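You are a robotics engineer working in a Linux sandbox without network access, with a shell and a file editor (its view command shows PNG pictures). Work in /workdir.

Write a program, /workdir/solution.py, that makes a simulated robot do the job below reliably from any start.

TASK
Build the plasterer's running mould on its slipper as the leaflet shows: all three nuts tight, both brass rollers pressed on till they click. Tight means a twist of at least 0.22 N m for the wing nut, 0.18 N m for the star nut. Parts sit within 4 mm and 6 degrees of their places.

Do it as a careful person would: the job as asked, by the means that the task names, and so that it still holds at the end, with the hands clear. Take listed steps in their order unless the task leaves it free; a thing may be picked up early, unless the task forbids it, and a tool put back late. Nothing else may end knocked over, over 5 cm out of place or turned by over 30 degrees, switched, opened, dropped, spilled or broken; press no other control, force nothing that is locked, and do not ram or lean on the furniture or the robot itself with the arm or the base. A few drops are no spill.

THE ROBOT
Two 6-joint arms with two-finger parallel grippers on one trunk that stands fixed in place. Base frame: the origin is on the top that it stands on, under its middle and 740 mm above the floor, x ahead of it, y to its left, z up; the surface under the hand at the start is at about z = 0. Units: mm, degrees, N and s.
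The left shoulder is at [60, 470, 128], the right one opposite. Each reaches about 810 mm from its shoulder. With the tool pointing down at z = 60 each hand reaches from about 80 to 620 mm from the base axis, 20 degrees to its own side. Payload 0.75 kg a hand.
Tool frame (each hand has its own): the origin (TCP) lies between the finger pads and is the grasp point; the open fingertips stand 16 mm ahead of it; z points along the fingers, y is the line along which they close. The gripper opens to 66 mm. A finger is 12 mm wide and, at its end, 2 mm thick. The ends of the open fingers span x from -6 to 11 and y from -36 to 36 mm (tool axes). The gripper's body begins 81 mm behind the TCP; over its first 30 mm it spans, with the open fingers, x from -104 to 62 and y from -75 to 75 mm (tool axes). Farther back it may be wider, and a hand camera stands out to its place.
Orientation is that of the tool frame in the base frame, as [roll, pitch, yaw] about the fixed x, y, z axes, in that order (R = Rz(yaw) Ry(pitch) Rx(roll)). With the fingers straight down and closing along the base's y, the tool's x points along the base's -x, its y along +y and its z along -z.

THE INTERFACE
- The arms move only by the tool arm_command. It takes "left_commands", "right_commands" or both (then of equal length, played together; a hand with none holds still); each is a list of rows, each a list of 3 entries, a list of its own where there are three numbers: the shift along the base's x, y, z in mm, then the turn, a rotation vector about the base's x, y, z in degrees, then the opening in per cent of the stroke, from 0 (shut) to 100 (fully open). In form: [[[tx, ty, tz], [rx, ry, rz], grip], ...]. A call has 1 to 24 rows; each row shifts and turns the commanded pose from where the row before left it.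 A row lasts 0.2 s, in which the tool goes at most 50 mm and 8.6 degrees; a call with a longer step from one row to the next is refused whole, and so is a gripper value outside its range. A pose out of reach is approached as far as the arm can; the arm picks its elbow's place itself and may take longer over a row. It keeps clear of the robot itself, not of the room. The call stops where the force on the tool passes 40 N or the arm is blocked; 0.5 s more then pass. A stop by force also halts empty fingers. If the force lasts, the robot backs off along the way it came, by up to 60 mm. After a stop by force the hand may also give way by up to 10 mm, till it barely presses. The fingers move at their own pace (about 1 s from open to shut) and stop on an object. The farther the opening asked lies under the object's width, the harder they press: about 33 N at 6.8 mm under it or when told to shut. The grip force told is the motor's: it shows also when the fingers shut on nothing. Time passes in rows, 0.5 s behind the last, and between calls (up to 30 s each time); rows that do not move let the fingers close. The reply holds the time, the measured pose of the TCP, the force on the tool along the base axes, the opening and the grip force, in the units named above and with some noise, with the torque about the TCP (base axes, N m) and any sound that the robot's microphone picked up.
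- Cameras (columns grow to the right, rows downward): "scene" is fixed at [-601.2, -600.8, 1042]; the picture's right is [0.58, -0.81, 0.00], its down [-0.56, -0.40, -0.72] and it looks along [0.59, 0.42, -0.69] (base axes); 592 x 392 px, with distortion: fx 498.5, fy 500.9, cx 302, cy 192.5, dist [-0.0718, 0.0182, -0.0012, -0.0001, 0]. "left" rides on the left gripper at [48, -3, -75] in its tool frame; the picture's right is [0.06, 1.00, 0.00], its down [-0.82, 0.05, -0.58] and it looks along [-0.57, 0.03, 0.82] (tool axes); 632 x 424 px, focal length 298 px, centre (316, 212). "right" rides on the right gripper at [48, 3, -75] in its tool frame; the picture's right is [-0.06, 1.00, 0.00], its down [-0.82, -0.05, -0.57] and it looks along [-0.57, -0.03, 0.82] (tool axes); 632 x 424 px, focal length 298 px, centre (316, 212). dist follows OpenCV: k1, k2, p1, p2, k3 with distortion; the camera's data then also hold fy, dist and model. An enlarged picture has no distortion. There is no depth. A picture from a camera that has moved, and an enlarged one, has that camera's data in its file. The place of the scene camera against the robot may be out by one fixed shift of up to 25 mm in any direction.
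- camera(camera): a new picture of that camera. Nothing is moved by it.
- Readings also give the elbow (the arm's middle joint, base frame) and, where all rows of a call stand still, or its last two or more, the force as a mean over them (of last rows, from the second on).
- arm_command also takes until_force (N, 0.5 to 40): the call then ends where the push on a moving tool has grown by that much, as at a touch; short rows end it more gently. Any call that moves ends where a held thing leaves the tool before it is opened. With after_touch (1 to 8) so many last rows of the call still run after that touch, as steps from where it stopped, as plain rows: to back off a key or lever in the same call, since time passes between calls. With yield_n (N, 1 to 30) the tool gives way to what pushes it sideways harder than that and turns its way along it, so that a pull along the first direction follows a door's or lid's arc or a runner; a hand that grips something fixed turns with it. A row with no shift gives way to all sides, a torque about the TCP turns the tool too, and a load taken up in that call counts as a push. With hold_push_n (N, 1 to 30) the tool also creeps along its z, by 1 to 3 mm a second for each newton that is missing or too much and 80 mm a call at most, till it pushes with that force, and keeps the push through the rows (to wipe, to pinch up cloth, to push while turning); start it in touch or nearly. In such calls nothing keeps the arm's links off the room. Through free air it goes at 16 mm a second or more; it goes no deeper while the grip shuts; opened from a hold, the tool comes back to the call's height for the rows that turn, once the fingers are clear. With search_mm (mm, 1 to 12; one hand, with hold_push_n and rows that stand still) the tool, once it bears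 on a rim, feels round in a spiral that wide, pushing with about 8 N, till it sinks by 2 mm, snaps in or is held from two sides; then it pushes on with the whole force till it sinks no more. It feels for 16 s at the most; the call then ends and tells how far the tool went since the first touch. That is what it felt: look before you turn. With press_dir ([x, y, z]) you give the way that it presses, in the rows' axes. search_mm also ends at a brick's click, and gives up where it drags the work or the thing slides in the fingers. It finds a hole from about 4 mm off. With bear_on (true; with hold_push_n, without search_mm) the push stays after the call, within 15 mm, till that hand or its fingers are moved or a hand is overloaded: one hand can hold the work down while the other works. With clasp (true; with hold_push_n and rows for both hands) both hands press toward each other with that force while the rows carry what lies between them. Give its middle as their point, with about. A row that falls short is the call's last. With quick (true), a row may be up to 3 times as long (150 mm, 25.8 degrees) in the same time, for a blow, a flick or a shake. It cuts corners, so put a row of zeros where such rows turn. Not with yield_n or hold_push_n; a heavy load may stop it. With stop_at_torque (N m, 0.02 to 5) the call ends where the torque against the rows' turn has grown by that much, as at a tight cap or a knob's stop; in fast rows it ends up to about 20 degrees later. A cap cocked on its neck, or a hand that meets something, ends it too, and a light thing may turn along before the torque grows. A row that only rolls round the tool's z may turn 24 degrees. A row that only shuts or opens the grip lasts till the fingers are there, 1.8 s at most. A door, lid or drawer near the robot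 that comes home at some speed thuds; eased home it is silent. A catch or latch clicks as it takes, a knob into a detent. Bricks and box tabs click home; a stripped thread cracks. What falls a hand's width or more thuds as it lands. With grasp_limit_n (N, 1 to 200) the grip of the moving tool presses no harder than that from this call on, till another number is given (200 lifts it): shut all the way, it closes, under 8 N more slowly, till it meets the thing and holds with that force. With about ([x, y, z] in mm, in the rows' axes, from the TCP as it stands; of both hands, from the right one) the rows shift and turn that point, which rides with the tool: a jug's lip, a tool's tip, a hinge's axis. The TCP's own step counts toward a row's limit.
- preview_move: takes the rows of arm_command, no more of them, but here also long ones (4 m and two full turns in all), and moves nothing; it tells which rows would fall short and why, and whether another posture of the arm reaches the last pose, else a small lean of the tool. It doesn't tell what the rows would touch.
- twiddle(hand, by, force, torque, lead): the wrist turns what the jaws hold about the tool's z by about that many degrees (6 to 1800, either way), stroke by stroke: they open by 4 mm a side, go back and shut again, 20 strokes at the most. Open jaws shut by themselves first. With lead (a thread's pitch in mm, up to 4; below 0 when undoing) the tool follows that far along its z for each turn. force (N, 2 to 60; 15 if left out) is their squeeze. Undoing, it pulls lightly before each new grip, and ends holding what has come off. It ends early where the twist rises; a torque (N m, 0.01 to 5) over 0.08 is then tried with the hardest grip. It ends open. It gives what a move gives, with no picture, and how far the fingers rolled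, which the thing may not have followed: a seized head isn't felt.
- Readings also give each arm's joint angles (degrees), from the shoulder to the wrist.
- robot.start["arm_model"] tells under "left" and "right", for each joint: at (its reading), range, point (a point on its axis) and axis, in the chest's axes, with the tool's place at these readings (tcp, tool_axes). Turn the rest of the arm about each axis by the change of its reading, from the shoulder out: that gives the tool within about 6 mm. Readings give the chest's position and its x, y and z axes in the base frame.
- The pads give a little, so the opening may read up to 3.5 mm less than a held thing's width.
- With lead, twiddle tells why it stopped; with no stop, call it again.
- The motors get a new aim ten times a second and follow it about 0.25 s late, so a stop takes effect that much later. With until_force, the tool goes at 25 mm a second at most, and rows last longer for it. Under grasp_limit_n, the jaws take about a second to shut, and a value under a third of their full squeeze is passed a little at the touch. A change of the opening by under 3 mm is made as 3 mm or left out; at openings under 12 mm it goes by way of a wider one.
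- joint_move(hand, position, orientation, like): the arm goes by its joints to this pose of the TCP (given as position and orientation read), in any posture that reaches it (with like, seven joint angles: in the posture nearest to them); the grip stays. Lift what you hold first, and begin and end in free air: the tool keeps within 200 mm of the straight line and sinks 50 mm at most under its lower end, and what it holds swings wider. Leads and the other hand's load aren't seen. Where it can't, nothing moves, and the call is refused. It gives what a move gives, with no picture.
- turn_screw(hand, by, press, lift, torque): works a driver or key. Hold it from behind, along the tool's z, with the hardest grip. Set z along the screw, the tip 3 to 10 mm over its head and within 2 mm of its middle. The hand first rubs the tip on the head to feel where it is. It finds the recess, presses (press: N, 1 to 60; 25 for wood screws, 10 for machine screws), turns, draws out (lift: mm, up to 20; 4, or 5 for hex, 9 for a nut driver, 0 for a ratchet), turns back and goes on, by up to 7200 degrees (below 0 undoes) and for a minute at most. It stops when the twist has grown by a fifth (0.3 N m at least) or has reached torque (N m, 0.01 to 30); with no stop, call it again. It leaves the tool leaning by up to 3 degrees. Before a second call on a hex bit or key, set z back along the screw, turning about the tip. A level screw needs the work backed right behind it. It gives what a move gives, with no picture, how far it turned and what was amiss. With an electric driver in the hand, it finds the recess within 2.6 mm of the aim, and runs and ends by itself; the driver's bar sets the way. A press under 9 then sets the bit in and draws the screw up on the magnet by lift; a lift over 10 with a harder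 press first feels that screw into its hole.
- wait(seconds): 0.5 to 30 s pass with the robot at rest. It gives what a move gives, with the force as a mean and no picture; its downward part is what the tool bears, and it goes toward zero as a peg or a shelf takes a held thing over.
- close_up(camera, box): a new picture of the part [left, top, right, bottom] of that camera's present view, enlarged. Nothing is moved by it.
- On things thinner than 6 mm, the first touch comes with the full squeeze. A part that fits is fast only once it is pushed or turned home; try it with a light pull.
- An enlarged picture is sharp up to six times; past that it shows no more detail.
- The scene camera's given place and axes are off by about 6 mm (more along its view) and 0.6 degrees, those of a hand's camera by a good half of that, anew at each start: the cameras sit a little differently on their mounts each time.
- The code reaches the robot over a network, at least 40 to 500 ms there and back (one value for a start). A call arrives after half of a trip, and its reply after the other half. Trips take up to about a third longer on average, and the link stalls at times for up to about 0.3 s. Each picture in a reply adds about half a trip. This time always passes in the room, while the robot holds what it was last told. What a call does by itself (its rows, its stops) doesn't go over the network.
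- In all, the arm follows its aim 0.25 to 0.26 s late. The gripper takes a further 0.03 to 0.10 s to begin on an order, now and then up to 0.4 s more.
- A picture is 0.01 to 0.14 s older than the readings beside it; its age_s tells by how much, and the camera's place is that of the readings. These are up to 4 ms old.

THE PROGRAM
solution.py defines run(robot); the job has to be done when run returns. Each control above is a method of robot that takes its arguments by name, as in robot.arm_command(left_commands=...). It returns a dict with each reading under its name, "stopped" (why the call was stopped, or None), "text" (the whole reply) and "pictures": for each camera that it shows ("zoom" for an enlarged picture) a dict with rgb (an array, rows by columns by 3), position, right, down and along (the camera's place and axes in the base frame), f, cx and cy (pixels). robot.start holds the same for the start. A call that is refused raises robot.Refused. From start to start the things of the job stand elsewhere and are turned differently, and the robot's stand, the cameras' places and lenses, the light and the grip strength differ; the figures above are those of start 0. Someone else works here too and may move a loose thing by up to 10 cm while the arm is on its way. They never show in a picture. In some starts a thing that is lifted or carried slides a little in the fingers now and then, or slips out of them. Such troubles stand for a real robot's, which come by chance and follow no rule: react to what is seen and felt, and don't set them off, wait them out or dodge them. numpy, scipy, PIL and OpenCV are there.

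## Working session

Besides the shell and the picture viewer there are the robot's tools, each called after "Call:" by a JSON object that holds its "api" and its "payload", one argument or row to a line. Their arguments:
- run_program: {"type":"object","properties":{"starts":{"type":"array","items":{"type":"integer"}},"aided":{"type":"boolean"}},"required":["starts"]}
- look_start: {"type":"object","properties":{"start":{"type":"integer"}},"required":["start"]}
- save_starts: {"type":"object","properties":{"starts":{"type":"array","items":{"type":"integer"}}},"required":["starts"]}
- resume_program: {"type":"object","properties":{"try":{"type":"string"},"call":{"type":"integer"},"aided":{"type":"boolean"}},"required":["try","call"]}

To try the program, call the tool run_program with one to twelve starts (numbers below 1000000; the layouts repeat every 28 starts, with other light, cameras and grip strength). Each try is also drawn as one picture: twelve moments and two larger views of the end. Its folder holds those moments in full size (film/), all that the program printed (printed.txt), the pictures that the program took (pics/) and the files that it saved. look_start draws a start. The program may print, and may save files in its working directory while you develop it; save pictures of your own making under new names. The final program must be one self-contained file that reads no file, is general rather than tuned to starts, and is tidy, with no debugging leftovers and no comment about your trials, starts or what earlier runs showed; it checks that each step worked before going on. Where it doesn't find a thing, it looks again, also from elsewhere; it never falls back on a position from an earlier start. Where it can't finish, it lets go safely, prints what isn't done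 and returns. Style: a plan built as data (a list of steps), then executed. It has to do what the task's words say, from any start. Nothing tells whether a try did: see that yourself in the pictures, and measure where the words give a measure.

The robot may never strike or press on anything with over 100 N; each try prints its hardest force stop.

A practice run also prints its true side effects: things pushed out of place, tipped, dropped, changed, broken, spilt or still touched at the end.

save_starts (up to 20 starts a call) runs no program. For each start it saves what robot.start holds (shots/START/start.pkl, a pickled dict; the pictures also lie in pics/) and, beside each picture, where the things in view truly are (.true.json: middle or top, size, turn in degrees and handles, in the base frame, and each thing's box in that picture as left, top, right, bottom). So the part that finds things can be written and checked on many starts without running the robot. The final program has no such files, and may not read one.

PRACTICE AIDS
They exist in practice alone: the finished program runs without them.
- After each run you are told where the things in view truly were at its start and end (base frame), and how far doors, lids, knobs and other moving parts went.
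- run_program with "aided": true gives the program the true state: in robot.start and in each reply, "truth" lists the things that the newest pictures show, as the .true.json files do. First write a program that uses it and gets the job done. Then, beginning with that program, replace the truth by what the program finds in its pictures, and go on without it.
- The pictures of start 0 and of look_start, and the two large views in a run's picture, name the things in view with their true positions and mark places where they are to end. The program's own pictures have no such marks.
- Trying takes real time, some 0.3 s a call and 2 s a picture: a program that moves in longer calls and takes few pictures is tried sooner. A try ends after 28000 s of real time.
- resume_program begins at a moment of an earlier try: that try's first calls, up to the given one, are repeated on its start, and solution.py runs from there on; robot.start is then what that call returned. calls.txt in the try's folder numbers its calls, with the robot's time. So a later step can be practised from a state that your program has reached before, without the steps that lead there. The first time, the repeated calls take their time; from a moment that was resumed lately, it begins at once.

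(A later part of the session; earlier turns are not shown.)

```bash
cd /workdir && cat src/g_hands.py
```

```text
# ---------------------------------------------------------------- grips

Grip = namedtuple("Grip", "cost pose held width play")
Move = namedtuple("Move", "cost grip opening")
NUDGED = (3, 3, 0.3, 0.3, 0.3, 4)
FAIR = 10.0


def slid(thing):
    """How far a thing may slide and turn in the fingers: mostly down, and about the line through the pads."""
    return (1.2, 0.7, 5, 6, 6, 6) if thing.name in SYMMETRY else (1.2, 0.7, 5, 1, 6, 1)


def pinch(point, heading, lean, roll=0.0):
    """The tool's pose with the ends of its pads on both sides of a point."""
    axes = downward(heading, lean) @ turn(X * roll)
    return pose(point - axes @ PADS, axes)


def cornered(height, lean):
    """Where the pads have to be for the lowest corner of the fingertips to be at this height."""
    return Z * (height + 5 * np.sqrt(2) * np.cos(np.radians(abs(lean) - 45)))


def grips(point, width, headings, leans, cost=0.0, skews=(0,), rolls=(0,), stays=0.0, shy=0.0):
    """Grips at a point, or with the fingertips' corner at a height; the pads stay shy of it by so much.
    Closing turns the thing by their skew, and by their roll but for a share that stays."""
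    def spot(heading, lean):
        back = turn(Z * heading) @ X * np.sign(lean) * shy
        return back + (cornered(point, lean) if np.isscalar(point) else point)

    return [Grip(cost + (lean / 35) ** 2 + abs(skew) / 20 + abs(roll) / 8, pinch(spot(heading, lean), heading + skew, lean, roll),
                 pinch(spot(heading, lean), heading, lean, stays * roll), width, np.array([0, 0, 0, abs(roll), 0, abs(skew)]) / 2)
            for lean in leans for heading in headings for skew in skews for roll in rolls]


ALL_ROUND, LEANS, STEEP, TILTS = range(0, 360, 10), range(-56, 57, 4), range(-56, 57, 8), (-22, -11, 11, 22)
SLANTED, STRETCHED = np.outer((1, -1), range(28, 57, 4)).ravel(), np.outer((1, -1), np.arange(44, 63, 1.5)).ravel()
ACROSS = [90 + side + off for side in (0, 180) for off in range(-30, 31, 10)]
GRIPS = {kind: sorted(ways, key=first) for kind, ways in {
    "slipper": grips((41.7, 0, 17), 32.6, (90, 270), range(-12, 13, 6)),
    "stock": grips((14, 0, 106), 18, (0, 180), range(-28, 29, 7)),
    "template": grips((-42.5, -10.75, 137), 2.5, (0, 180), range(-28, 29, 7)),
    "brace": grips((0, 23, 54), 15.8, (90, 270), range(-42, 43, 7)),
    "washer": grips(0.4, 21.5, ALL_ROUND, LEANS) + grips(1.6, 21.5, ALL_ROUND, LEANS, 0.3)
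    + grips((0, 0, 5.6), 21.5, ALL_ROUND, SLANTED, 0.5, rolls=range(-24, 25, 8), stays=0.8),
    "wing nut": grips(2.0, 15, ACROSS, LEANS) + grips(3.0, 15, ACROSS, STEEP, rolls=TILTS) + grips((0, 0, 16), 41, (0, 180), LEANS, 0.5)
    + [grip for y in (-15.5, 15.5) for grip in grips((0, y, 17), 3.6, (90, 270), STEEP, 1.5, (-40, -20, 0, 20, 40), (-15, 0, 15))],
    "star nut": grips((0, 0, 22.5), 30, range(30, 360, 60), LEANS, 0, (-20, -10, 0, 10, 20))
    + grips((0, 0, 22.5), 31, ALL_ROUND, STEEP, 1.0, rolls=(0,) + TILTS) + grips(19.0, 31, ALL_ROUND, STRETCHED, 1.5),
    "roller": grips(4.0, 24, ALL_ROUND, LEANS) + grips((0, 0, 12), 24, ALL_ROUND, STEEP, rolls=TILTS)
    + grips(10.0, 24, ALL_ROUND, STRETCHED, 1.0) + grips(12.0, 23, ALL_ROUND, STRETCHED, 8.0, shy=9),
}.items()}
FINE_SKINS = {kind: skin(SHAPES[kind], 2.5) for kind in SYMMETRY}


def way_up(arm, T):
    """The shift for each mm of height by which a hand comes to a pose and leaves it: near its own shoulder, along its axis."""
    return Z if arm.spare(arm.joints(T), OPEN) > 25 else T[:3, 2] / T[2, 2]


def span(arm, kind, start, grip):
    """The opening at which the fingers just clear a thing in a pose as they come down to a grip."""
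    if kind not in FINE_SKINS:
        return grip.width + 1
    T = start @ grip.pose
    points = at(start, FINE_SKINS[kind]) - np.multiply.outer((0, 6, 12), way_up(arm, T))[:, None]
    x, y, z = (at(inv(T), np.vstack(points)) - FINGERTIPS).T
    return 2 * (np.abs(y) + 0.1 * z)[(z < 1) & (np.abs(x) < 5.5 - 0.28 * z)].max(initial=grip.width / 2)


def overhang(T, opening, level):
    """How far a tool pose has to rise for the fingers to stay above a level."""
    return max(level + 0.3 - at(T, finger_skin(opening))[:, 2].min(), 0.0)


def remembered(method):
    """Has a method of an arm, a tool pose and further values keep its answers till the hands' memo is cleared."""
    def lookup(self, arm, T, *rest):
        key = (method, arm, np.round(T * 20).astype(int).tobytes(), rest)
        if key not in self.memo:
            self.memo[key] = method(self, arm, T, *rest)
        return self.memo[key]
    return lookup


# ---------------------------------------------------------------- taking and putting

class Hands:
    """Taking things and putting them somewhere."""

    def __init__(self, cell):
        self.cell, self.failures, self.memo = cell, [], {}

    def footing(self, T):
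        """The level that the fingers have to stay above for a thing in this pose."""
        tray = self.cell.one("tray")
        return tray.solids[0].high[2] if over(tray, T[:3, 3]) else round(T[2, 3] + 1.2 * (T[2, 3] > 100), 1)

    def obstacles(self, thing, level):
        """All but a thing itself that stands higher than a level."""
        if (thing, level) not in self.memo:
            bodies = [body.shape for body in self.cell.things if body.known and body is not thing] + [TRUNK]
            kept = [([solid for solid in solids if at(T, solid.corners)[:, 2].max() > level + 2], T) for solids, T in bodies]
            self.memo[thing, level] = [body for body in kept if body[0]]
        return self.memo[thing, level]

    @remembered
    def strain(self, arm, T):
        """How ill a tool pose suits an arm; infinite where it is out of reach. Poses like those that failed count as ill."""
        q = arm.joints(T)
        if joint_room(q) < 0.4 or joint_room(arm.joints(moved(T, way_up(arm, T) * 30))) < 0.2:
            return np.inf
        failed = sum(3 * np.exp(-(norm(step_of(inv(F) @ T)) / 18) ** 2) for F in self.failures)
        return failed + 1.0 / joint_room(q) + 0.3 * (q[3] / 60) ** 2 + (max(50 - q[2], 0) / 30) ** 2 + 0.2 * (q[5] / 170) ** 2

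    @remembered
    def crowding(self, arm, T, opening, thing, level):
        """How narrow it is for the hand to come down to a pose at a thing; infinite if it can't."""
        obstacles, above = self.obstacles(thing, level), at(T, HAND_SKIN)[:, 2].min() - level
        if above < 5 or overhang(T, opening, level) > 0.6 or arm.spare(arm.joints(T), opening) < -9:
            return np.inf
        if gaps(at(T, finger_skin(opening)), obstacles, 1).min() < 0.7:
            return np.inf
        path = [arm.joints(moved(T, shift)) for shift in np.outer((0, 6, 15, 30), way_up(arm, T))]
        fingers, rest, _ = self.cell.room(arm, path, obstacles, opening, within=16, floor=-16)
        return 3 / fingers + 12 / rest + (max(12 - above, 0) / 4) ** 2 if fingers > 0.7 and rest > 4 else np.inf

    @remembered
    def hindrance(self, arm, T, opening):
        """How near the robot's own check comes to keeping the hand from a pose; infinite if it does."""
        if arm.spare(arm.joints(T), opening) > 25:
            return 0.0
        if abs(arm.opening - opening) > 5:
            arm.set_grip(opening)
        inwards = T[:3, 1] * np.sign(T[:3, 1] @ (arm.shoulder - T[:3, 3]))
        T = moved(T, inwards * (opening - arm.opening) / 2)
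        for rise, margin, cost in ((0, 1, np.inf), (22, 3, np.inf), (0, 3, 6.0), (0, 5.5, 2.5), (0, 8, 0.8)):
            if not self.cell.reaches(arm, moved(T, way_up(arm, T) * rise), margin):
                return cost
        return 0.0

    def ending(self, arm, T, width, thing, level):
        """How ill it suits to let go of a thing at this tool pose, or as much higher as the fingers need."""
        cost = self.strain(arm, T)
        rise = overhang(T, width + 8, level) if cost < np.inf else np.inf
        if rise > 6 or arm.spare(arm.joints(T), width + 8) < 16:
            return np.inf
        return cost + rise / 4 + self.crowding(arm, moved(T, Z * rise), width + 8, thing, level)

    def best_move(self, arm, thing, start, goals, bound=np.inf):
        """The best way for an arm to take a thing from a pose to one of the goals at less than a cost, or None."""
        here, there, best = self.footing(start), self.footing(goals[0]), None
        in_reach = all(norm(T[:3, 3] - arm.shoulder) < 800 for T in (start, goals[0]))
        for grip in GRIPS[thing.name] if in_reach else ():
            if grip.cost + 2.2 >= bound:
                break
            T, ways = start @ grip.pose, []
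            cost = grip.cost + self.strain(arm, T)
            for slack in (4, 8, 13) if cost + 2.1 < bound else ():
                opening = min(span(arm, thing.name, start, grip) + slack, OPEN)
                crowding = self.crowding(arm, T, opening, thing, here)
                if crowding == np.inf:
                    break
                ways.append(Move(cost + 4 / slack + crowding, grip, opening))
            if ways and min(way.cost for way in ways) + 0.9 < bound:
                more = min(self.ending(arm, goal @ grip.held, grip.width, thing, there) for goal in goals)
                for way in ways:
                    hindrance = self.hindrance(arm, T, way.opening) if way.cost + more < bound else 0.0
                    if way.cost + more + hindrance < bound:
                        best = way._replace(cost=way.cost + more + hindrance)
                        bound = best.cost
                    if hindrance > 0:
                        break
        return best

    def choose(self, arm, things, goals, limit=np.inf):
        """The best way within a limit of cost to take one of the things to one of the goals: (thing, move) or None."""
        best = None
        for thing in sorted(things, key=lambda thing: -thing.pose[0, 3]):
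            move = self.best_move(arm, thing, thing.pose, goals, limit)
            if move:
                best, limit = (thing, move), move.cost
        return best

    def watch(self, arm, thing, *others):
        """Look at a thing, first in the whole view with all round it and then enlarged."""
        cell, self.memo = self.cell, {}
        slacks = {thing: slid(thing) if thing is arm.load else NUDGED}
        seen = cell.look(arm, [*others, thing], slacks=slacks)[thing]
        points = at(thing.pose, SKINS[thing.name])
        if cell.frame(arm, points) is not None:
            seen = cell.look(arm, [thing], points, slacks)[thing]
        return seen

    def confirm(self, arm, thing, *others):
        """Make sure that a thing is about where it should be, if need be from other sides."""
        for attempt in range(3):
            if self.watch(arm, thing, *others):
                return
            here = unit(thing.pose[:3, 3] - arm.camera.pose[:3, 3])
            if attempt == 2 or not self.cell.go_and_see(arm, at(thing.pose, SKINS[thing.name][::20]), 170, liking=lambda ray: -ray @ here):
                raise Trouble("the %s isn't where it should be" % thing.name, thing)

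    def approach(self, arm, thing, local, opening):
        """Bring the hand to 2 mm above a tool pose in a thing's frame, looking at the thing on the way."""
        cell, way = self.cell, way_up(arm, thing.pose @ local)
        hover = max(at(thing.pose, SKINS[thing.name])[:, 2].max() + 14 - at(thing.pose @ local, PADS)[2], 25)
        arm.set_grip(opening or 18)
        cell.travel(arm, moved(thing.pose @ local, way * hover))
        arm.pause()
        seen = self.watch(arm, thing, *cell.landmarks(thing))
        if not seen:
            self.failures.append(thing.pose @ local)
            raise Trouble("the %s isn't where it was" % thing.name, thing)
        if not opening:
            arm.set_grip(0)
        if self.crowding(arm, thing.pose @ local, max(opening - 4, 0), thing, self.footing(thing.pose)) == np.inf:
            raise Trouble("there is too little room at the %s" % thing.name)
        arm.settle(moved(thing.pose @ local, way * (hover - 4)), 1.5)
        arm.line(moved(thing.pose @ local, way * 4))
        cell.look(arm, [thing], at(thing.pose, SKINS[thing.name]))
        arm.settle(moved(thing.pose @ local, way * 2), 1.0, tries=3)

    def take(self, arm, thing, move):
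        grip = move.grip
        self.cell.park(self.cell.other(arm))
        self.approach(arm, thing, grip.pose, move.opening)
        arm.line(thing.pose @ grip.pose, free=False)
        off = step_of(inv(arm.pose) @ thing.pose @ grip.pose)
        log('   off', off, arm.short)
        self.failures.append(thing.pose @ grip.pose)
        if abs(off[1]) > (move.opening - span(arm, thing.name, thing.pose, grip)) / 2 + 1 or norm(off[:3]) > (3.5 if thing.name == "washer" else 6):
            raise Trouble("the fingers don't get round the %s" % thing.name)
        arm.set_grip(0)
        if not max(grip.width - 4.5, 0.3 * grip.width) < arm.opening < grip.width + 4.5:
            raise Trouble("the fingers missed the %s" % thing.name, thing)
        self.failures.pop()
        held = arm.pose @ nudge(off * (1, 0, 1, 0, 1, 0)) @ inv(grip.held)
        thing.put(arm, held, grip.play + (0.8, 0.4, 0.8, 1, 1.2, 2), arm.pose @ pose(PADS))
        thing.loosen((0, 0, 0, 0, 0, 6 * (thing.name in SYMMETRY)))
        arm.load, arm.clamp = thing, arm.opening

    @staticmethod
    def lift(arm, height, plumb=8.0):
        """Rise by a height, the first of it straight up."""
        start, way = arm.pose, way_up(arm, arm.pose)
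        if way is not Z:
            arm.line(moved(start, Z * plumb))
        arm.line(moved(start, Z * plumb + way * (height - plumb)))

    def grab(self, arm, thing, move):
        """Take a thing, lift it clear, and see how it lies in the fingers."""
        self.take(arm, thing, move)
        self.lift(arm, *{"stock": (40, 25), "template": (25, 20)}.get(thing.name, [30]))
        seen = self.watch(arm, thing)
        log('in hand', thing.name, seen, arm.opening, step_of(inv(move.grip.held) @ inv(thing.local)))

    @staticmethod
    def tool_for(arm, T):
        """The tool's pose that brings its load to this pose."""
        return T @ inv(arm.load.local)

    def cramped(self, arm, goal):
        """Whether the hand can't bring its load to a goal, as that now lies in the fingers."""
        T, level = self.tool_for(arm, goal), self.footing(goal)
        rise = overhang(T, arm.clamp + 8, level)
        q = arm.joints(moved(T, Z * rise))
        fingers, rest, _ = self.cell.room(arm, [q], self.obstacles(arm.load, level), arm.clamp + 4, within=8, floor=-2)
        return rise > 10 or joint_room(q) < -0.2 or fingers < -0.5 or rest < 3

    def landing(self, arm, goals):
        """The goal that suits the load best as it lies in the hand."""
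        def cost(goal):
            T = self.tool_for(arm, goal)
            return min(self.ending(arm, T, arm.clamp, arm.load, self.footing(goal)), 50) + min(self.strain(arm, T), 50) / 100

        self.memo = {}
        for goal in sorted(goals, key=cost):
            if not self.cramped(arm, goal):
                return goal
        raise Trouble("there is no room to put the %s down" % arm.load.name)

    def let_go(self, arm, parent, T, spreads):
        """Open the fingers, note the load as resting in that pose, and rise clear of it."""
        thing, arm.load = arm.load, None
        arm.set_grip(min(arm.opening + 9, OPEN))
        thing.put(parent, T, spreads)
        tips = at(arm.pose, finger_skin(arm.opening))[:, 2].min()
        self.lift(arm, max(at(T, SKINS[thing.name])[:, 2].max() + 16 - tips, 20))

    def lower(self, arm, goal, entry):
        """Let the load down in short, light steps; gives how far above the goal it stopped."""
        thing = arm.load
        for step in (4, 4, 6, 7, 7, 7, 7, 7):
            before = thing.pose[2, 3] - goal[2, 3]
            arm.line(self.tool_for(arm, moved(goal, Z * max(min(before, entry) - step, -1.5))), 6, free=False)
            height = thing.pose[2, 3] - goal[2, 3]
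            log('   lower', step_of(inv(goal) @ thing.pose))
            if height < 0.7 or before - height < 1.0:
                break
        return height

    def sighting(self, arm, T, target):
        """A tool pose near this one from which the hand's camera sees some points past its load."""
        cell, thing = self.cell, arm.load
        obstacles, load = cell.around(arm, thing), at(thing.local, SKINS[thing.name])
        rated = []
        for heading in range(0, 360, 30):
            for far in (0, 12, 24):
                near = moved(T, turn(Z * heading) @ X * far)
                eye, q = at(near, arm.camera.local[:3, 3]), arm.joints(near)
                depth = cast(obstacles + [(arm.fingers.solids, near), (thing.solids, near @ thing.local)], eye, unit(target - eye))[0]
                hidden = (depth < np.linalg.norm(target - eye, axis=1) - 6).mean()
                if joint_room(q) > 0.5:
                    rated.append((hidden + far / 100, len(rated), near, q))
        for _, _, near, q in sorted(rated):
            if cell.room(arm, [q], obstacles, load=load).min() > 7:
                return near
        return T

    def put(self, arm, parent, goals, entry=0.0, mouth=(0, 0, 0), near_enough=3.5):
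        """Bring the load to one of the goals, on a thing or on the bench, and let go of it there; gives its pose on that.
        It starts to go onto a pin or into a hole at the height of entry, with the point that is its mouth."""
        cell, thing = self.cell, arm.load
        local = self.landing(arm, goals) if parent is None else inv(parent.pose) @ self.landing(arm, goals)

        def goal(height=0.0):
            return moved(local if parent is None else parent.pose @ local, Z * height)

        def ring():
            return at(goal(entry), np.array(mouth) + [(x, y, 0) for x in (-7, 0, 7) for y in (-7, 0, 7)])

        def look(things, enlarged=True):
            points = np.vstack([at(thing.pose, SKINS[thing.name]), ring()]) if enlarged else None
            seen, self.memo = cell.look(arm, things, points, {thing: slid(thing), parent: NUDGED}), {}
            if self.cramped(arm, goal()):
                raise Trouble("the %s lies badly in the fingers" % thing.name)
            return seen

        near = [body for body in cell.things if parent is not None and (
            body is parent or body.parent is parent and norm(body.pose[:3, 3] - goal()[:3, 3]) < 150)]
        rise = overhang(self.tool_for(arm, goal()), arm.clamp + 8, goal()[2, 3])
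        entry = max(entry, rise)
        cell.travel(arm, self.sighting(arm, self.tool_for(arm, goal(entry + 15)), ring()))
        arm.pause()
        seen = [look(near + [thing], enlarged) for enlarged in (False, True)]
        if near and not any(result[body] for result in seen for body in near):
            raise Trouble("the %s isn't where it was" % parent.name, parent)
        arm.line(self.tool_for(arm, goal(entry + 7)))
        for deeper in (0, 0, 1.7, -1.7, 3.4, -3.4):
            look([thing] + near)
            aside = deeper * unit((thing.pose - arm.camera.pose)[:3, 3] * (1, 1, 0))
            arm.settle(self.tool_for(arm, moved(goal(entry + 3), aside)), 0.6 if entry > rise else 1.0, at(thing.local, mouth))
            log('   aligned', deeper, step_of(inv(goal()) @ thing.pose))
            if self.lower(arm, moved(goal(rise), aside), entry - rise) < near_enough:
                self.let_go(arm, parent, goal(), (0.4, 0.4, 1.5, 0.5, 0.5, 1.5) if entry > rise else (1, 1, 0.1, 0.1, 0.1, 2))
                return local
            arm.line(self.tool_for(arm, goal(entry + 5)))
            thing.loosen(np.multiply(slid(thing), 0.3), arm.pivot())
        raise Trouble("the %s doesn't go on" % thing.name)

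    @staticmethod
    def creep(arm, T):
        """Go to a pose in short steps that sink little, so as to press only lightly on what the fingers rest on."""
        sink = 2.5
        for left in range(int(norm((T - arm.pose)[:3, 3]) / 3.5) + 1, 0, -1):
            step = blend(arm.pose, T, 1 / left)
            reply = arm.line(moved(step, Z * max(arm.pose[2, 3] - sink - step[2, 3], 0)), 5, free=False)
            sink = np.interp(reply[arm.side + "_force"][2], (4, 12), (2.5, -1))

    def drag(self, arm, washer, goals):
        """Draw a washer that can't be pinched into the open, with a corner of the shut fingertips in its hole."""
        level, hole = self.footing(washer.pose), at(washer.pose, Z * 5)
        obstacles = self.obstacles(washer, level)
        start = np.r_[hole[:2], level + 2.5]
        if hole[2] > level + 13:
            return False

        def gap(a, b):
            return gaps(np.linspace(a, b, 15), obstacles, 40).min()

        rays = [turn(Z * heading) @ X for heading in range(0, 360, 15)]
        turns = [start + ray * far for ray in rays for far in (7, 14, 24) if gap(start, start + ray * far) > min(gap(start, start), 11.5) - 0.3]
        ways = [(via, via + ray * far) for via in turns if gap(via, via) > 12 for ray in rays[::2] for far in (10, 25, 40)]
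        ways = [(via, end) for via, end in ways if gap(via, end) > 12
                and all(self.footing(pose(end * (1, 1, 0) + 11 * ray)) == level for ray in rays[::6])]
        ways.sort(key=lambda way: (norm(way[0] - start) + norm(way[1] - way[0])) / 6 - min(gap(way[1], way[1]), 32) - way[1][0] / 8)
        tried = []
        for via, end in ways:
            if len(tried) < 8 and all(norm(end - other) > 10 for other in tried):
                tried.append(end)
                move = self.best_move(arm, washer, pose(end - Z * 2.5), goals, FAIR)
                points = [hole - Z * 3, start + unit(via - start) * 6 - Z * 0.5, via - Z * 0.5, end - Z * 0.5]
                rated = [(sum(self.strain(arm, T) + self.crowding(arm, T, 0, washer, level) for T in path) + 4 * grip.cost, k, path)
                         for k, grip in enumerate(grips(0, 0, ALL_ROUND, (-52, -45, -38, 38, 45, 52)) * bool(move))
                         for path in [[pose(point) @ grip.pose for point in points]]]
                for cost, _, path in sorted(rated)[:12]:
                    if cost < np.inf and all(self.hindrance(arm, T, 0) < np.inf for T in path):
                        log('drag', start, via, end, cost, move.cost)
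                        self.cell.park(self.cell.other(arm))
                        self.approach(arm, washer, inv(washer.pose) @ moved(path[0], Z * 2), 0)
                        shift = at(washer.pose, Z * 5) - hole
                        for T in path:
                            self.creep(arm, moved(T, shift * (1, 1, 0)))
                        self.lift(arm, 30)
                        washer.put(None, pose(end - Z * 2.5 + shift * (1, 1, 0)), (2, 2, 0.1, 0.1, 0.1, 2))
                        self.confirm(arm, washer, *self.cell.landmarks(washer))
                        return True
        return False
```

```bash
cd /workdir && cat src/j_job.py
```

```text
# ---------------------------------------------------------------- the job

Seat = namedtuple("Seat", "pose entry mouth near_enough turns")
Thread = namedtuple("Thread", "bottom pitch height ahead opening torque")
STOCK_TOP, ROLLER_HOME, HOLD = 146.5, 24.3, 12.0
THREADS = {"wing nut": Thread(bottom=39.0, pitch=1.25, height=20.5, ahead=66, opening=52, torque=0.5),
           "star nut": Thread(bottom=148.0, pitch=1.25, height=33.0, ahead=90, opening=46, torque=0.4)}


def seat_of(kind, sign):
    """Where a part goes on the slipper, on its left (+1) or right (-1); for a nut, where its thread takes."""
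    return {"stock": Seat(flat(0, 0, 22), 18.0, (0, 0, -18), 4.0, [0]),
            "brace": Seat(flat(42, 65.8 * sign, 22, 90 + 90 * sign), 31.0, (0, -41, 0), 4.0, [0]),
            "washer": Seat(flat(42, 107 * sign, 34), 19.0, (0, 0, 0), 10.0, ALL_ROUND),
            "wing nut": Seat(flat(42, 107 * sign, 46.5), 6.5, (0, 0, 0), 3.5, ALL_ROUND),
            "template": Seat(flat(0, 0, 22), 16.5, (12, 0, 123.5), 5.0, [0]),
            "star nut": Seat(flat(12, 0, 155), 7.0, (0, 0, 0), 4.0, ALL_ROUND),
            "roller": Seat(flat(-50, 115 * sign, 26), 8.5, (0, 0, 0), 5.0, ALL_ROUND)}[kind]


class Job(Hands):
    """The steps that the plan is made of."""

    def __init__(self, cell):
        super().__init__(cell)
        self.scout, self.slipper, self.fitted = Scout(cell), cell.one("slipper"), {}

    def loose(self, kind):
        """The parts of a kind that aren't fitted yet."""
        self.scout.find([kind])
        things = [thing for thing in self.cell.all(kind) if thing.known and thing not in self.fitted.values()]
        if not things:
            raise Trouble("the %s can't be found" % kind)
        return things

    def goals(self, kind, arm):
        seat = seat_of(kind, arm.sign)
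        return [self.slipper.pose @ seat.pose @ flat(0, 0, 0, a) for a in seat.turns]

    def free_spots(self, thing, arm):
        """Spots of the bench in this arm's reach with room for a thing, the handiest first."""
        others = [body.shape for body in self.cell.things if body.known and body is not thing]
        bench = np.array([(x, y * arm.sign, 0.0) for x in range(200, 381, 30) for y in range(200, 381, 30)])
        bench = bench[gaps(bench, others, 100) > 40 + np.abs(SKINS[thing.name][:, :2]).max()]
        return [pose(spot) for spot in sorted(bench, key=lambda spot: np.hypot(spot[0] - 280, abs(spot[1]) - 260))]

    def rests(self, thing, arm):
        """Where to put a thing down for this arm: on the work, which both arms reach, or on the bench; (parent, pose)."""
        spots = [(self.slipper, self.slipper.pose @ flat(-10, 76 * arm.sign, 22))]
        if thing.name in SYMMETRY and ("stock", 1) in self.fitted:
            spots = [(self.slipper, self.slipper.pose @ flat(42, 0, STOCK_TOP))]
        spots = [spot for spot in spots if not any(norm((body.pose - spot[1])[:3, 3]) < 20 for body in self.cell.things)]
        return spots + [(None, spot) for spot in self.free_spots(thing, arm)[:2]]

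    def move_to(self, porters, things, parent, poses, limit):
        """Have one of some arms put one of the things down in one of the poses; gives that thing."""
        for porter in porters:
            chosen = self.choose(porter, things, poses, limit)
            if chosen:
                log('shift', porter.side, chosen[0].name, poses[0][:3, 3], 'cost', chosen[1].cost, step_of(chosen[1].grip.pose), chosen[1].opening)
                self.grab(porter, *chosen)
                self.put(porter, parent, poses)
                self.confirm(porter, chosen[0], *self.cell.landmarks(chosen[0]))
                return chosen[0]
        return None

    def pass_on(self, arm, things, goals, limit):
        """Have either arm put one of the things where this arm can bring it to one of the goals from."""
        period = SYMMETRY.get(things[0].name, 360)
        for parent, spot in self.rests(things[0], arm):
            rated = {heading: self.best_move(arm, things[0], spot @ flat(0, 0, 0, heading), goals, FAIR)
                     for heading in range(0, period, 180 if period == 360 else 30)}
            rated = {heading: move.cost for heading, move in rated.items() if move}
            poses = [spot @ flat(0, 0, 0, a) for heading, cost in rated.items() if cost < min(rated.values()) + 0.6
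                     for a in range(heading, 360, period)]
            if poses and self.move_to((arm, self.cell.other(arm)), things, parent, poses, limit):
                return True
        return False

    def open_up(self, things, limit):
        """Bring one of some things that are hard to get at into the open, with the arm on its side."""
        for thing in things:
            arm = self.cell.left if thing.pose[1, 3] > 0 else self.cell.right
            for spot in self.free_spots(thing, arm)[:2]:
                poses = [spot @ flat(0, 0, 0, a) for a in ALL_ROUND]
                if self.move_to([arm], [thing], None, poses, limit) or thing.name == "washer" and self.drag(arm, thing, poses):
                    return True
        return False

    def neighbours(self, things):
        """The other loose parts that lie close to some things."""
        return [body for body in self.cell.things if body.name in PAIRED + ("star nut",) and body.known and body.parent is None
                and body not in things and any(gaps(thing.pose[None, :3, 3], [body.shape], 70) < 70 for thing in things)]

    def within_reach(self, kind, arm):
        """Shift parts of a kind about till this arm can bring one to its place; gives it and the move."""
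        for _ in range(7):
            things, goals, self.memo = self.loose(kind), self.goals(kind, arm), {}
            for limit in (FAIR, np.inf):
                chosen = self.choose(arm, things, goals, limit)
                if chosen:
                    return chosen
                if kind not in HOLDERS and (self.pass_on(arm, things, goals, limit) or self.open_up(things, limit)
                                            or self.open_up(self.neighbours(things), limit)):
                    break
            else:
                break
        raise Trouble("the %s hand can't get at the %s" % (arm.side, kind))

    def touch(self, arm, spot, force):
        """Bear down with the shut fingertips at a tool pose in the slipper's frame."""
        cell, slipper = self.cell, self.slipper
        arm.set_grip(0)
        cell.travel(arm, moved(slipper.pose @ spot, Z * 22))
        arm.pause()
        if self.watch(arm, slipper) is False:
            raise Trouble("the slipper isn't where it was", slipper)
        arm.settle(moved(slipper.pose @ spot, Z * 4), 1.0, FINGERTIPS)
        arm.line(moved(slipper.pose @ spot, -Z * 1.5), free=False)
        return arm.bear(-Z * force)

    def window(self, arm, nut, T, opening):
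        """The longest run of readings through which the last joint turns the open hand clear of everything."""
        q, obstacles = arm.joints(T), self.cell.around(arm, nut)
        rooms = {roll: self.cell.room(arm, [np.r_[q[:5], roll]], obstacles, opening, within=10) for roll in range(-168, 169, 3)}
        for margin in (6, 5, 4, 3):
            runs = groupby(rooms, key=lambda roll: (rooms[roll][:2] > (1, margin)).all())
            run = max((list(rolls) for clear, rolls in runs if clear), key=len, default=[0])
            if run[-1] - run[0] > SYMMETRY[nut.name] + 4:
                return run[0], run[-1]
        raise Trouble("there is no room to turn the %s" % nut.name)

    # ---- the steps

    def survey(self, kind, arm):
        self.scout.survey()

    def centre(self, kind, arm):
        """Draw the slipper to where each arm reaches its own half and both reach the middle."""
        cell, slipper = self.cell, self.slipper
        others = [body.shape for body in cell.things if body.known and body is not slipper] + [TRUNK]
        rated = []
        for x in range(196, 217, 4):
            for y in range(-20, 17, 4):
                for heading in (-6, -3, 0, 3, 6):
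                    goal = flat(x, y, 0, heading)
                    points = np.vstack([at(blend(slipper.pose, goal, share), SKINS[kind][::3]) for share in (0.5, 1)])
                    cost = ((x - 208) / 8) ** 2 + ((y + 3) / 10) ** 2 + (heading / 4) ** 2
                    rated.append((cost + (16 - gaps(points, others, 16).min()) ** 2 / 12, len(rated), goal))
        goal = min(rated)[2]
        log('centre', step_of(goal), min(rated)[0])
        off = step_of(inv(goal) @ slipper.pose)
        if norm(off[:2]) < 6 and abs(off[5]) < 3:
            return
        for hand in (arm, cell.other(arm)):
            chosen = self.choose(hand, [slipper], [goal])
            if chosen:
                break
        else:
            raise Trouble("neither hand can get at the slipper")
        self.take(hand, *chosen)
        for lead in (0, 0.7):
            short = (goal - slipper.pose)[:3, 3].clip(-12, 12) * (1, 1, 0)
            hand.line(self.tool_for(hand, moved(goal, lead * short)), pace=8, free=False)
            hand.pause()
            slipper.loosen((1, 1, 0.3, 0.3, 0.3, 4))
            cell.look(hand, [slipper])
        self.let_go(hand, None, flat(*slipper.pose[:2, 3], 0, heading_of(slipper.pose)), (2, 2, 0.1, 0.05, 0.05, 2))
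        self.lift(hand, 40)
        self.confirm(hand, slipper)
        log('slipper', step_of(slipper.pose))
        if norm(step_of(inv(goal) @ slipper.pose)[[0, 1, 5]] / (8, 10, 5)) > 1:
            raise Trouble("the slipper isn't in the middle")

    def hand_over(self, kind, arm):
        """Put a part where this arm can take it, unless one is there already."""
        self.within_reach(kind, arm)

    def fit(self, kind, arm):
        """Put a part in its place on this arm's side."""
        slipper, seat = self.slipper, seat_of(kind, arm.sign)
        if arm.load is None:
            thing, move = self.within_reach(kind, arm)
            log('move', kind, 'cost', move.cost, step_of(move.grip.pose), move.opening)
            self.grab(arm, thing, move)
        thing = arm.load
        local = self.put(arm, slipper, self.goals(kind, arm), seat.entry, seat.mouth, seat.near_enough)
        slipper.loosen((0.5, 0.5, 0, 0, 0, 0.3))
        self.confirm(arm, thing, slipper)
        off = step_of(inv(local) @ thing.local)
        log('seated', kind, off)
        if norm(off[:2]) > 3.2 or abs(off[2]) > (4.5 if kind in SYMMETRY else 3) or norm(off[3:5]) > 5:
            raise Trouble("the %s doesn't sit right" % kind)
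        play = flat(*off[:2] * (kind == "washer"), 0, off[5] * (kind in THREADS))
        thing.put(slipper, slipper.pose @ local @ play, (0.3, 0.3, 0.3, 0.2, 0.2, 0.5))
        self.fitted[kind, arm.sign] = thing

    def tighten(self, kind, arm):
        """Screw a nut down stroke by stroke and draw it tight, while the other hand holds the slipper."""
        cell, slipper, helper = self.cell, self.slipper, self.cell.other(arm)
        nut, thread = self.fitted[kind, arm.sign], THREADS[kind]
        self.touch(helper, flat(-12, 105 * helper.sign, 22) @ pinch(cornered(0, 25), 90 * helper.sign, 25), HOLD)

        def grip(height):
            return slipper.pose @ pose(np.r_[nut.local[:2, 3], height + thread.height], downward(heading_of(nut.local) + thread.ahead))

        def start():
            T = grip(nut.local[2, 3])
            roll = arm.joints(T)[5]
            return T @ flat(0, 0, 0, least + (roll - least) % SYMMETRY[kind] - roll)

        least, most = self.window(arm, nut, grip(thread.bottom), thread.opening)
        log('window', least, most)
        arm.set_grip(thread.opening)
        cell.travel(arm, moved(start(), Z * 25))
        arm.pause()
        self.watch(arm, nut, slipper)
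        arm.settle(moved(start(), Z * 15), 1.0)
        snug, twist = False, 0.0
        for stroke in range(30):
            arm.settle(start(), 1.2, tries=3)
            arm.bear(0 * Z)
            arm.set_grip(0)
            before = arm.q[5]
            log('stroke', stroke, 'grip', arm.opening, 'q6 %.0f' % before, 'nut', nut.local[:3, 3], 'S', step_of(slipper.pose)[[0, 1, 5]])
            if not snug and arm.roll(most - arm.q[5], 12, stop_at_torque=0.12)["stopped"]:
                snug = True
                helper.bear(-Z * HOLD)
            if snug:
                arm.bear(-4 * Z)
            while snug and twist < thread.torque and arm.q[5] < most:
                arm.roll(4)
                twist = arm.pause(2)[arm.side + "_torque"][2]
                log('   q6 %.0f twist %.2f' % (arm.q[5], twist), arm.opening)
            turned = arm.q[5] - before
            nut.local = moved(nut.local @ flat(0, 0, 0, -turned), -Z * thread.pitch * turned / 360)
            nut.loosen((0, 0, 0.2, 0, 0, 5 + 10 * snug))
            slipper.loosen((0.7, 0.7, 0, 0, 0, 0.3))
            arm.bear(0 * Z)
            arm.set_grip(thread.opening)
            if twist >= thread.torque:
                break
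            arm.roll(arm.joints(start())[5] - arm.q[5])
            cell.look(arm, [slipper, nut], at(nut.pose, SKINS[kind]), {slipper: NUDGED, nut: (0, 0, 1, 0, 0, 25)})
            snug = snug and twist > 0.1
            if abs(arm.joints(start())[5] - arm.q[5]) > 20:
                arm.roll(arm.joints(start())[5] - arm.q[5])
        self.lift(arm, 35)
        self.lift(helper, 35)
        nut.loosen((0, 0, 1, 0, 0, 0))
        self.watch(arm, nut, slipper)
        log('tight', kind, twist, nut.local[:3, 3])
        if twist < thread.torque or nut.local[2, 3] > thread.bottom + 2.5:
            raise Trouble("the %s isn't tight" % kind)

    def press(self, kind, arm):
        """Press a roller home on its pin with the fingertips."""
        roller, slipper = self.fitted[kind, arm.sign], self.slipper
        top = flat(*roller.local[:2, 3], roller.local[2, 3] + 18)
        rated = [(grip.cost + self.strain(arm, T) + self.crowding(arm, T, 0, roller, 22), k, top @ grip.pose)
                 for k, grip in enumerate(grips(0, 0, range(0, 360, 30), (-10, -5, 0, 5, 10)))
                 for T in [slipper.pose @ top @ grip.pose]]
        log('press', min(rated)[:2])
        heard = self.touch(arm, min(rated)[2], 4)["text"]
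        for force in (8, 12, 16, 20, 25, 30):
            if "snap" not in heard and "click" not in heard:
                heard = arm.bear(-Z * force)["text"] + arm.pause(2)["text"]
                log('  force', force, at(inv(slipper.pose) @ arm.pose, FINGERTIPS), "snap" in heard)
        self.lift(arm, 30)
        roller.loosen((0, 0, 3, 0, 0, 0))
        self.confirm(arm, roller, slipper)
        log('pressed', step_of(roller.local))
        if "snap" not in heard and "click" not in heard and roller.local[2, 3] > ROLLER_HOME:
            raise Trouble("the roller doesn't click home")

    def clear(self, kind, arm):
        """Take both hands away from the work."""
        for hand in (arm, self.cell.other(arm)):
            self.cell.park(hand)

    # ---- when a step fails

    def recover(self, lost, keep):
        """Ease off, rise clear and look for what was lost. A load is put down unless it is to be kept."""
        for thing in lost:
            self.scout.lose(thing)
        for arm in self.cell.arms:
            if arm.pose[2, 3] < 230:
                arm.bear(0 * Z)
                if arm.load is self.slipper:
                    self.let_go(arm, None, self.slipper.pose, NUDGED)
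                if arm.load is None and arm.grip == 0 and arm.opening > 1:
                    arm.set_grip(min(arm.opening + 9, OPEN))
                self.lift(arm, max(110 - arm.pose[2, 3], 35))
        self.scout.find({thing.name for thing in lost})
        for arm in self.cell.arms:
            thing = arm.load
            if thing is not None and not keep(arm):
                if thing.name in HOLDERS:
                    holder, seat = self.cell.one(HOLDERS[thing.name][0]), seat_of(thing.name, 1)
                    self.put(arm, holder, [holder.pose], seat.entry, seat.mouth, seat.near_enough)
                else:
                    self.put(arm, None, [spot @ flat(0, 0, 0, a) for spot in self.free_spots(thing, arm)[:6] for a in ALL_ROUND])

    def attempt(self, action, kind, side):
        """Do a step of the plan, trying again after a trouble; tells whether it got done."""
        arm, lost = getattr(self.cell, side), None
        for tries in range(8):
            self.memo = {}
            try:
                if lost is not None:
                    self.recover(lost, lambda hand: action == "fit" and hand is arm and tries % 2)
                if action != "survey":
                    self.loose("slipper")
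                getattr(self, action)(kind, arm)
                return True
            except (Trouble, self.cell.robot.Refused) as trouble:
                print("%s %s (%s): %s" % (action, kind, side, trouble))
                log('TROUBLE', trouble)
                lost = getattr(trouble, "lost", ())
        for last in (lambda: self.recover(lost, lambda hand: False), lambda: self.clear(kind, arm)):
            try:
                last()
            except (Trouble, self.cell.robot.Refused) as trouble:
                print("while stopping:", trouble)
        return False


PLAN = [
    ("survey", "things", "left"),
    ("centre", "slipper", "left"),
    ("hand_over", "brace", "left"),
    ("fit", "stock", "left"),
    ("fit", "brace", "right"),
    ("fit", "brace", "left"),
    ("fit", "washer", "right"),
    ("fit", "washer", "left"),
    ("fit", "wing nut", "right"),
    ("tighten", "wing nut", "right"),
    ("fit", "wing nut", "left"),
    ("tighten", "wing nut", "left"),
    ("fit", "template", "left"),
    ("fit", "star nut", "left"),
    ("tighten", "star nut", "left"),
    ("fit", "roller", "left"),
    ("press", "roller", "left"),
    ("fit", "roller", "right"),
    ("press", "roller", "right"),
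    ("clear", "hands", "right"),
]


def run(robot):
    job = Job(Cell(robot))
    for done, step in enumerate(PLAN):
        if not job.attempt(*step):
            print("Not done:", "; ".join("%s %s (%s)" % left for left in PLAN[done:]))
            return
    print("The running mould is built.")
```

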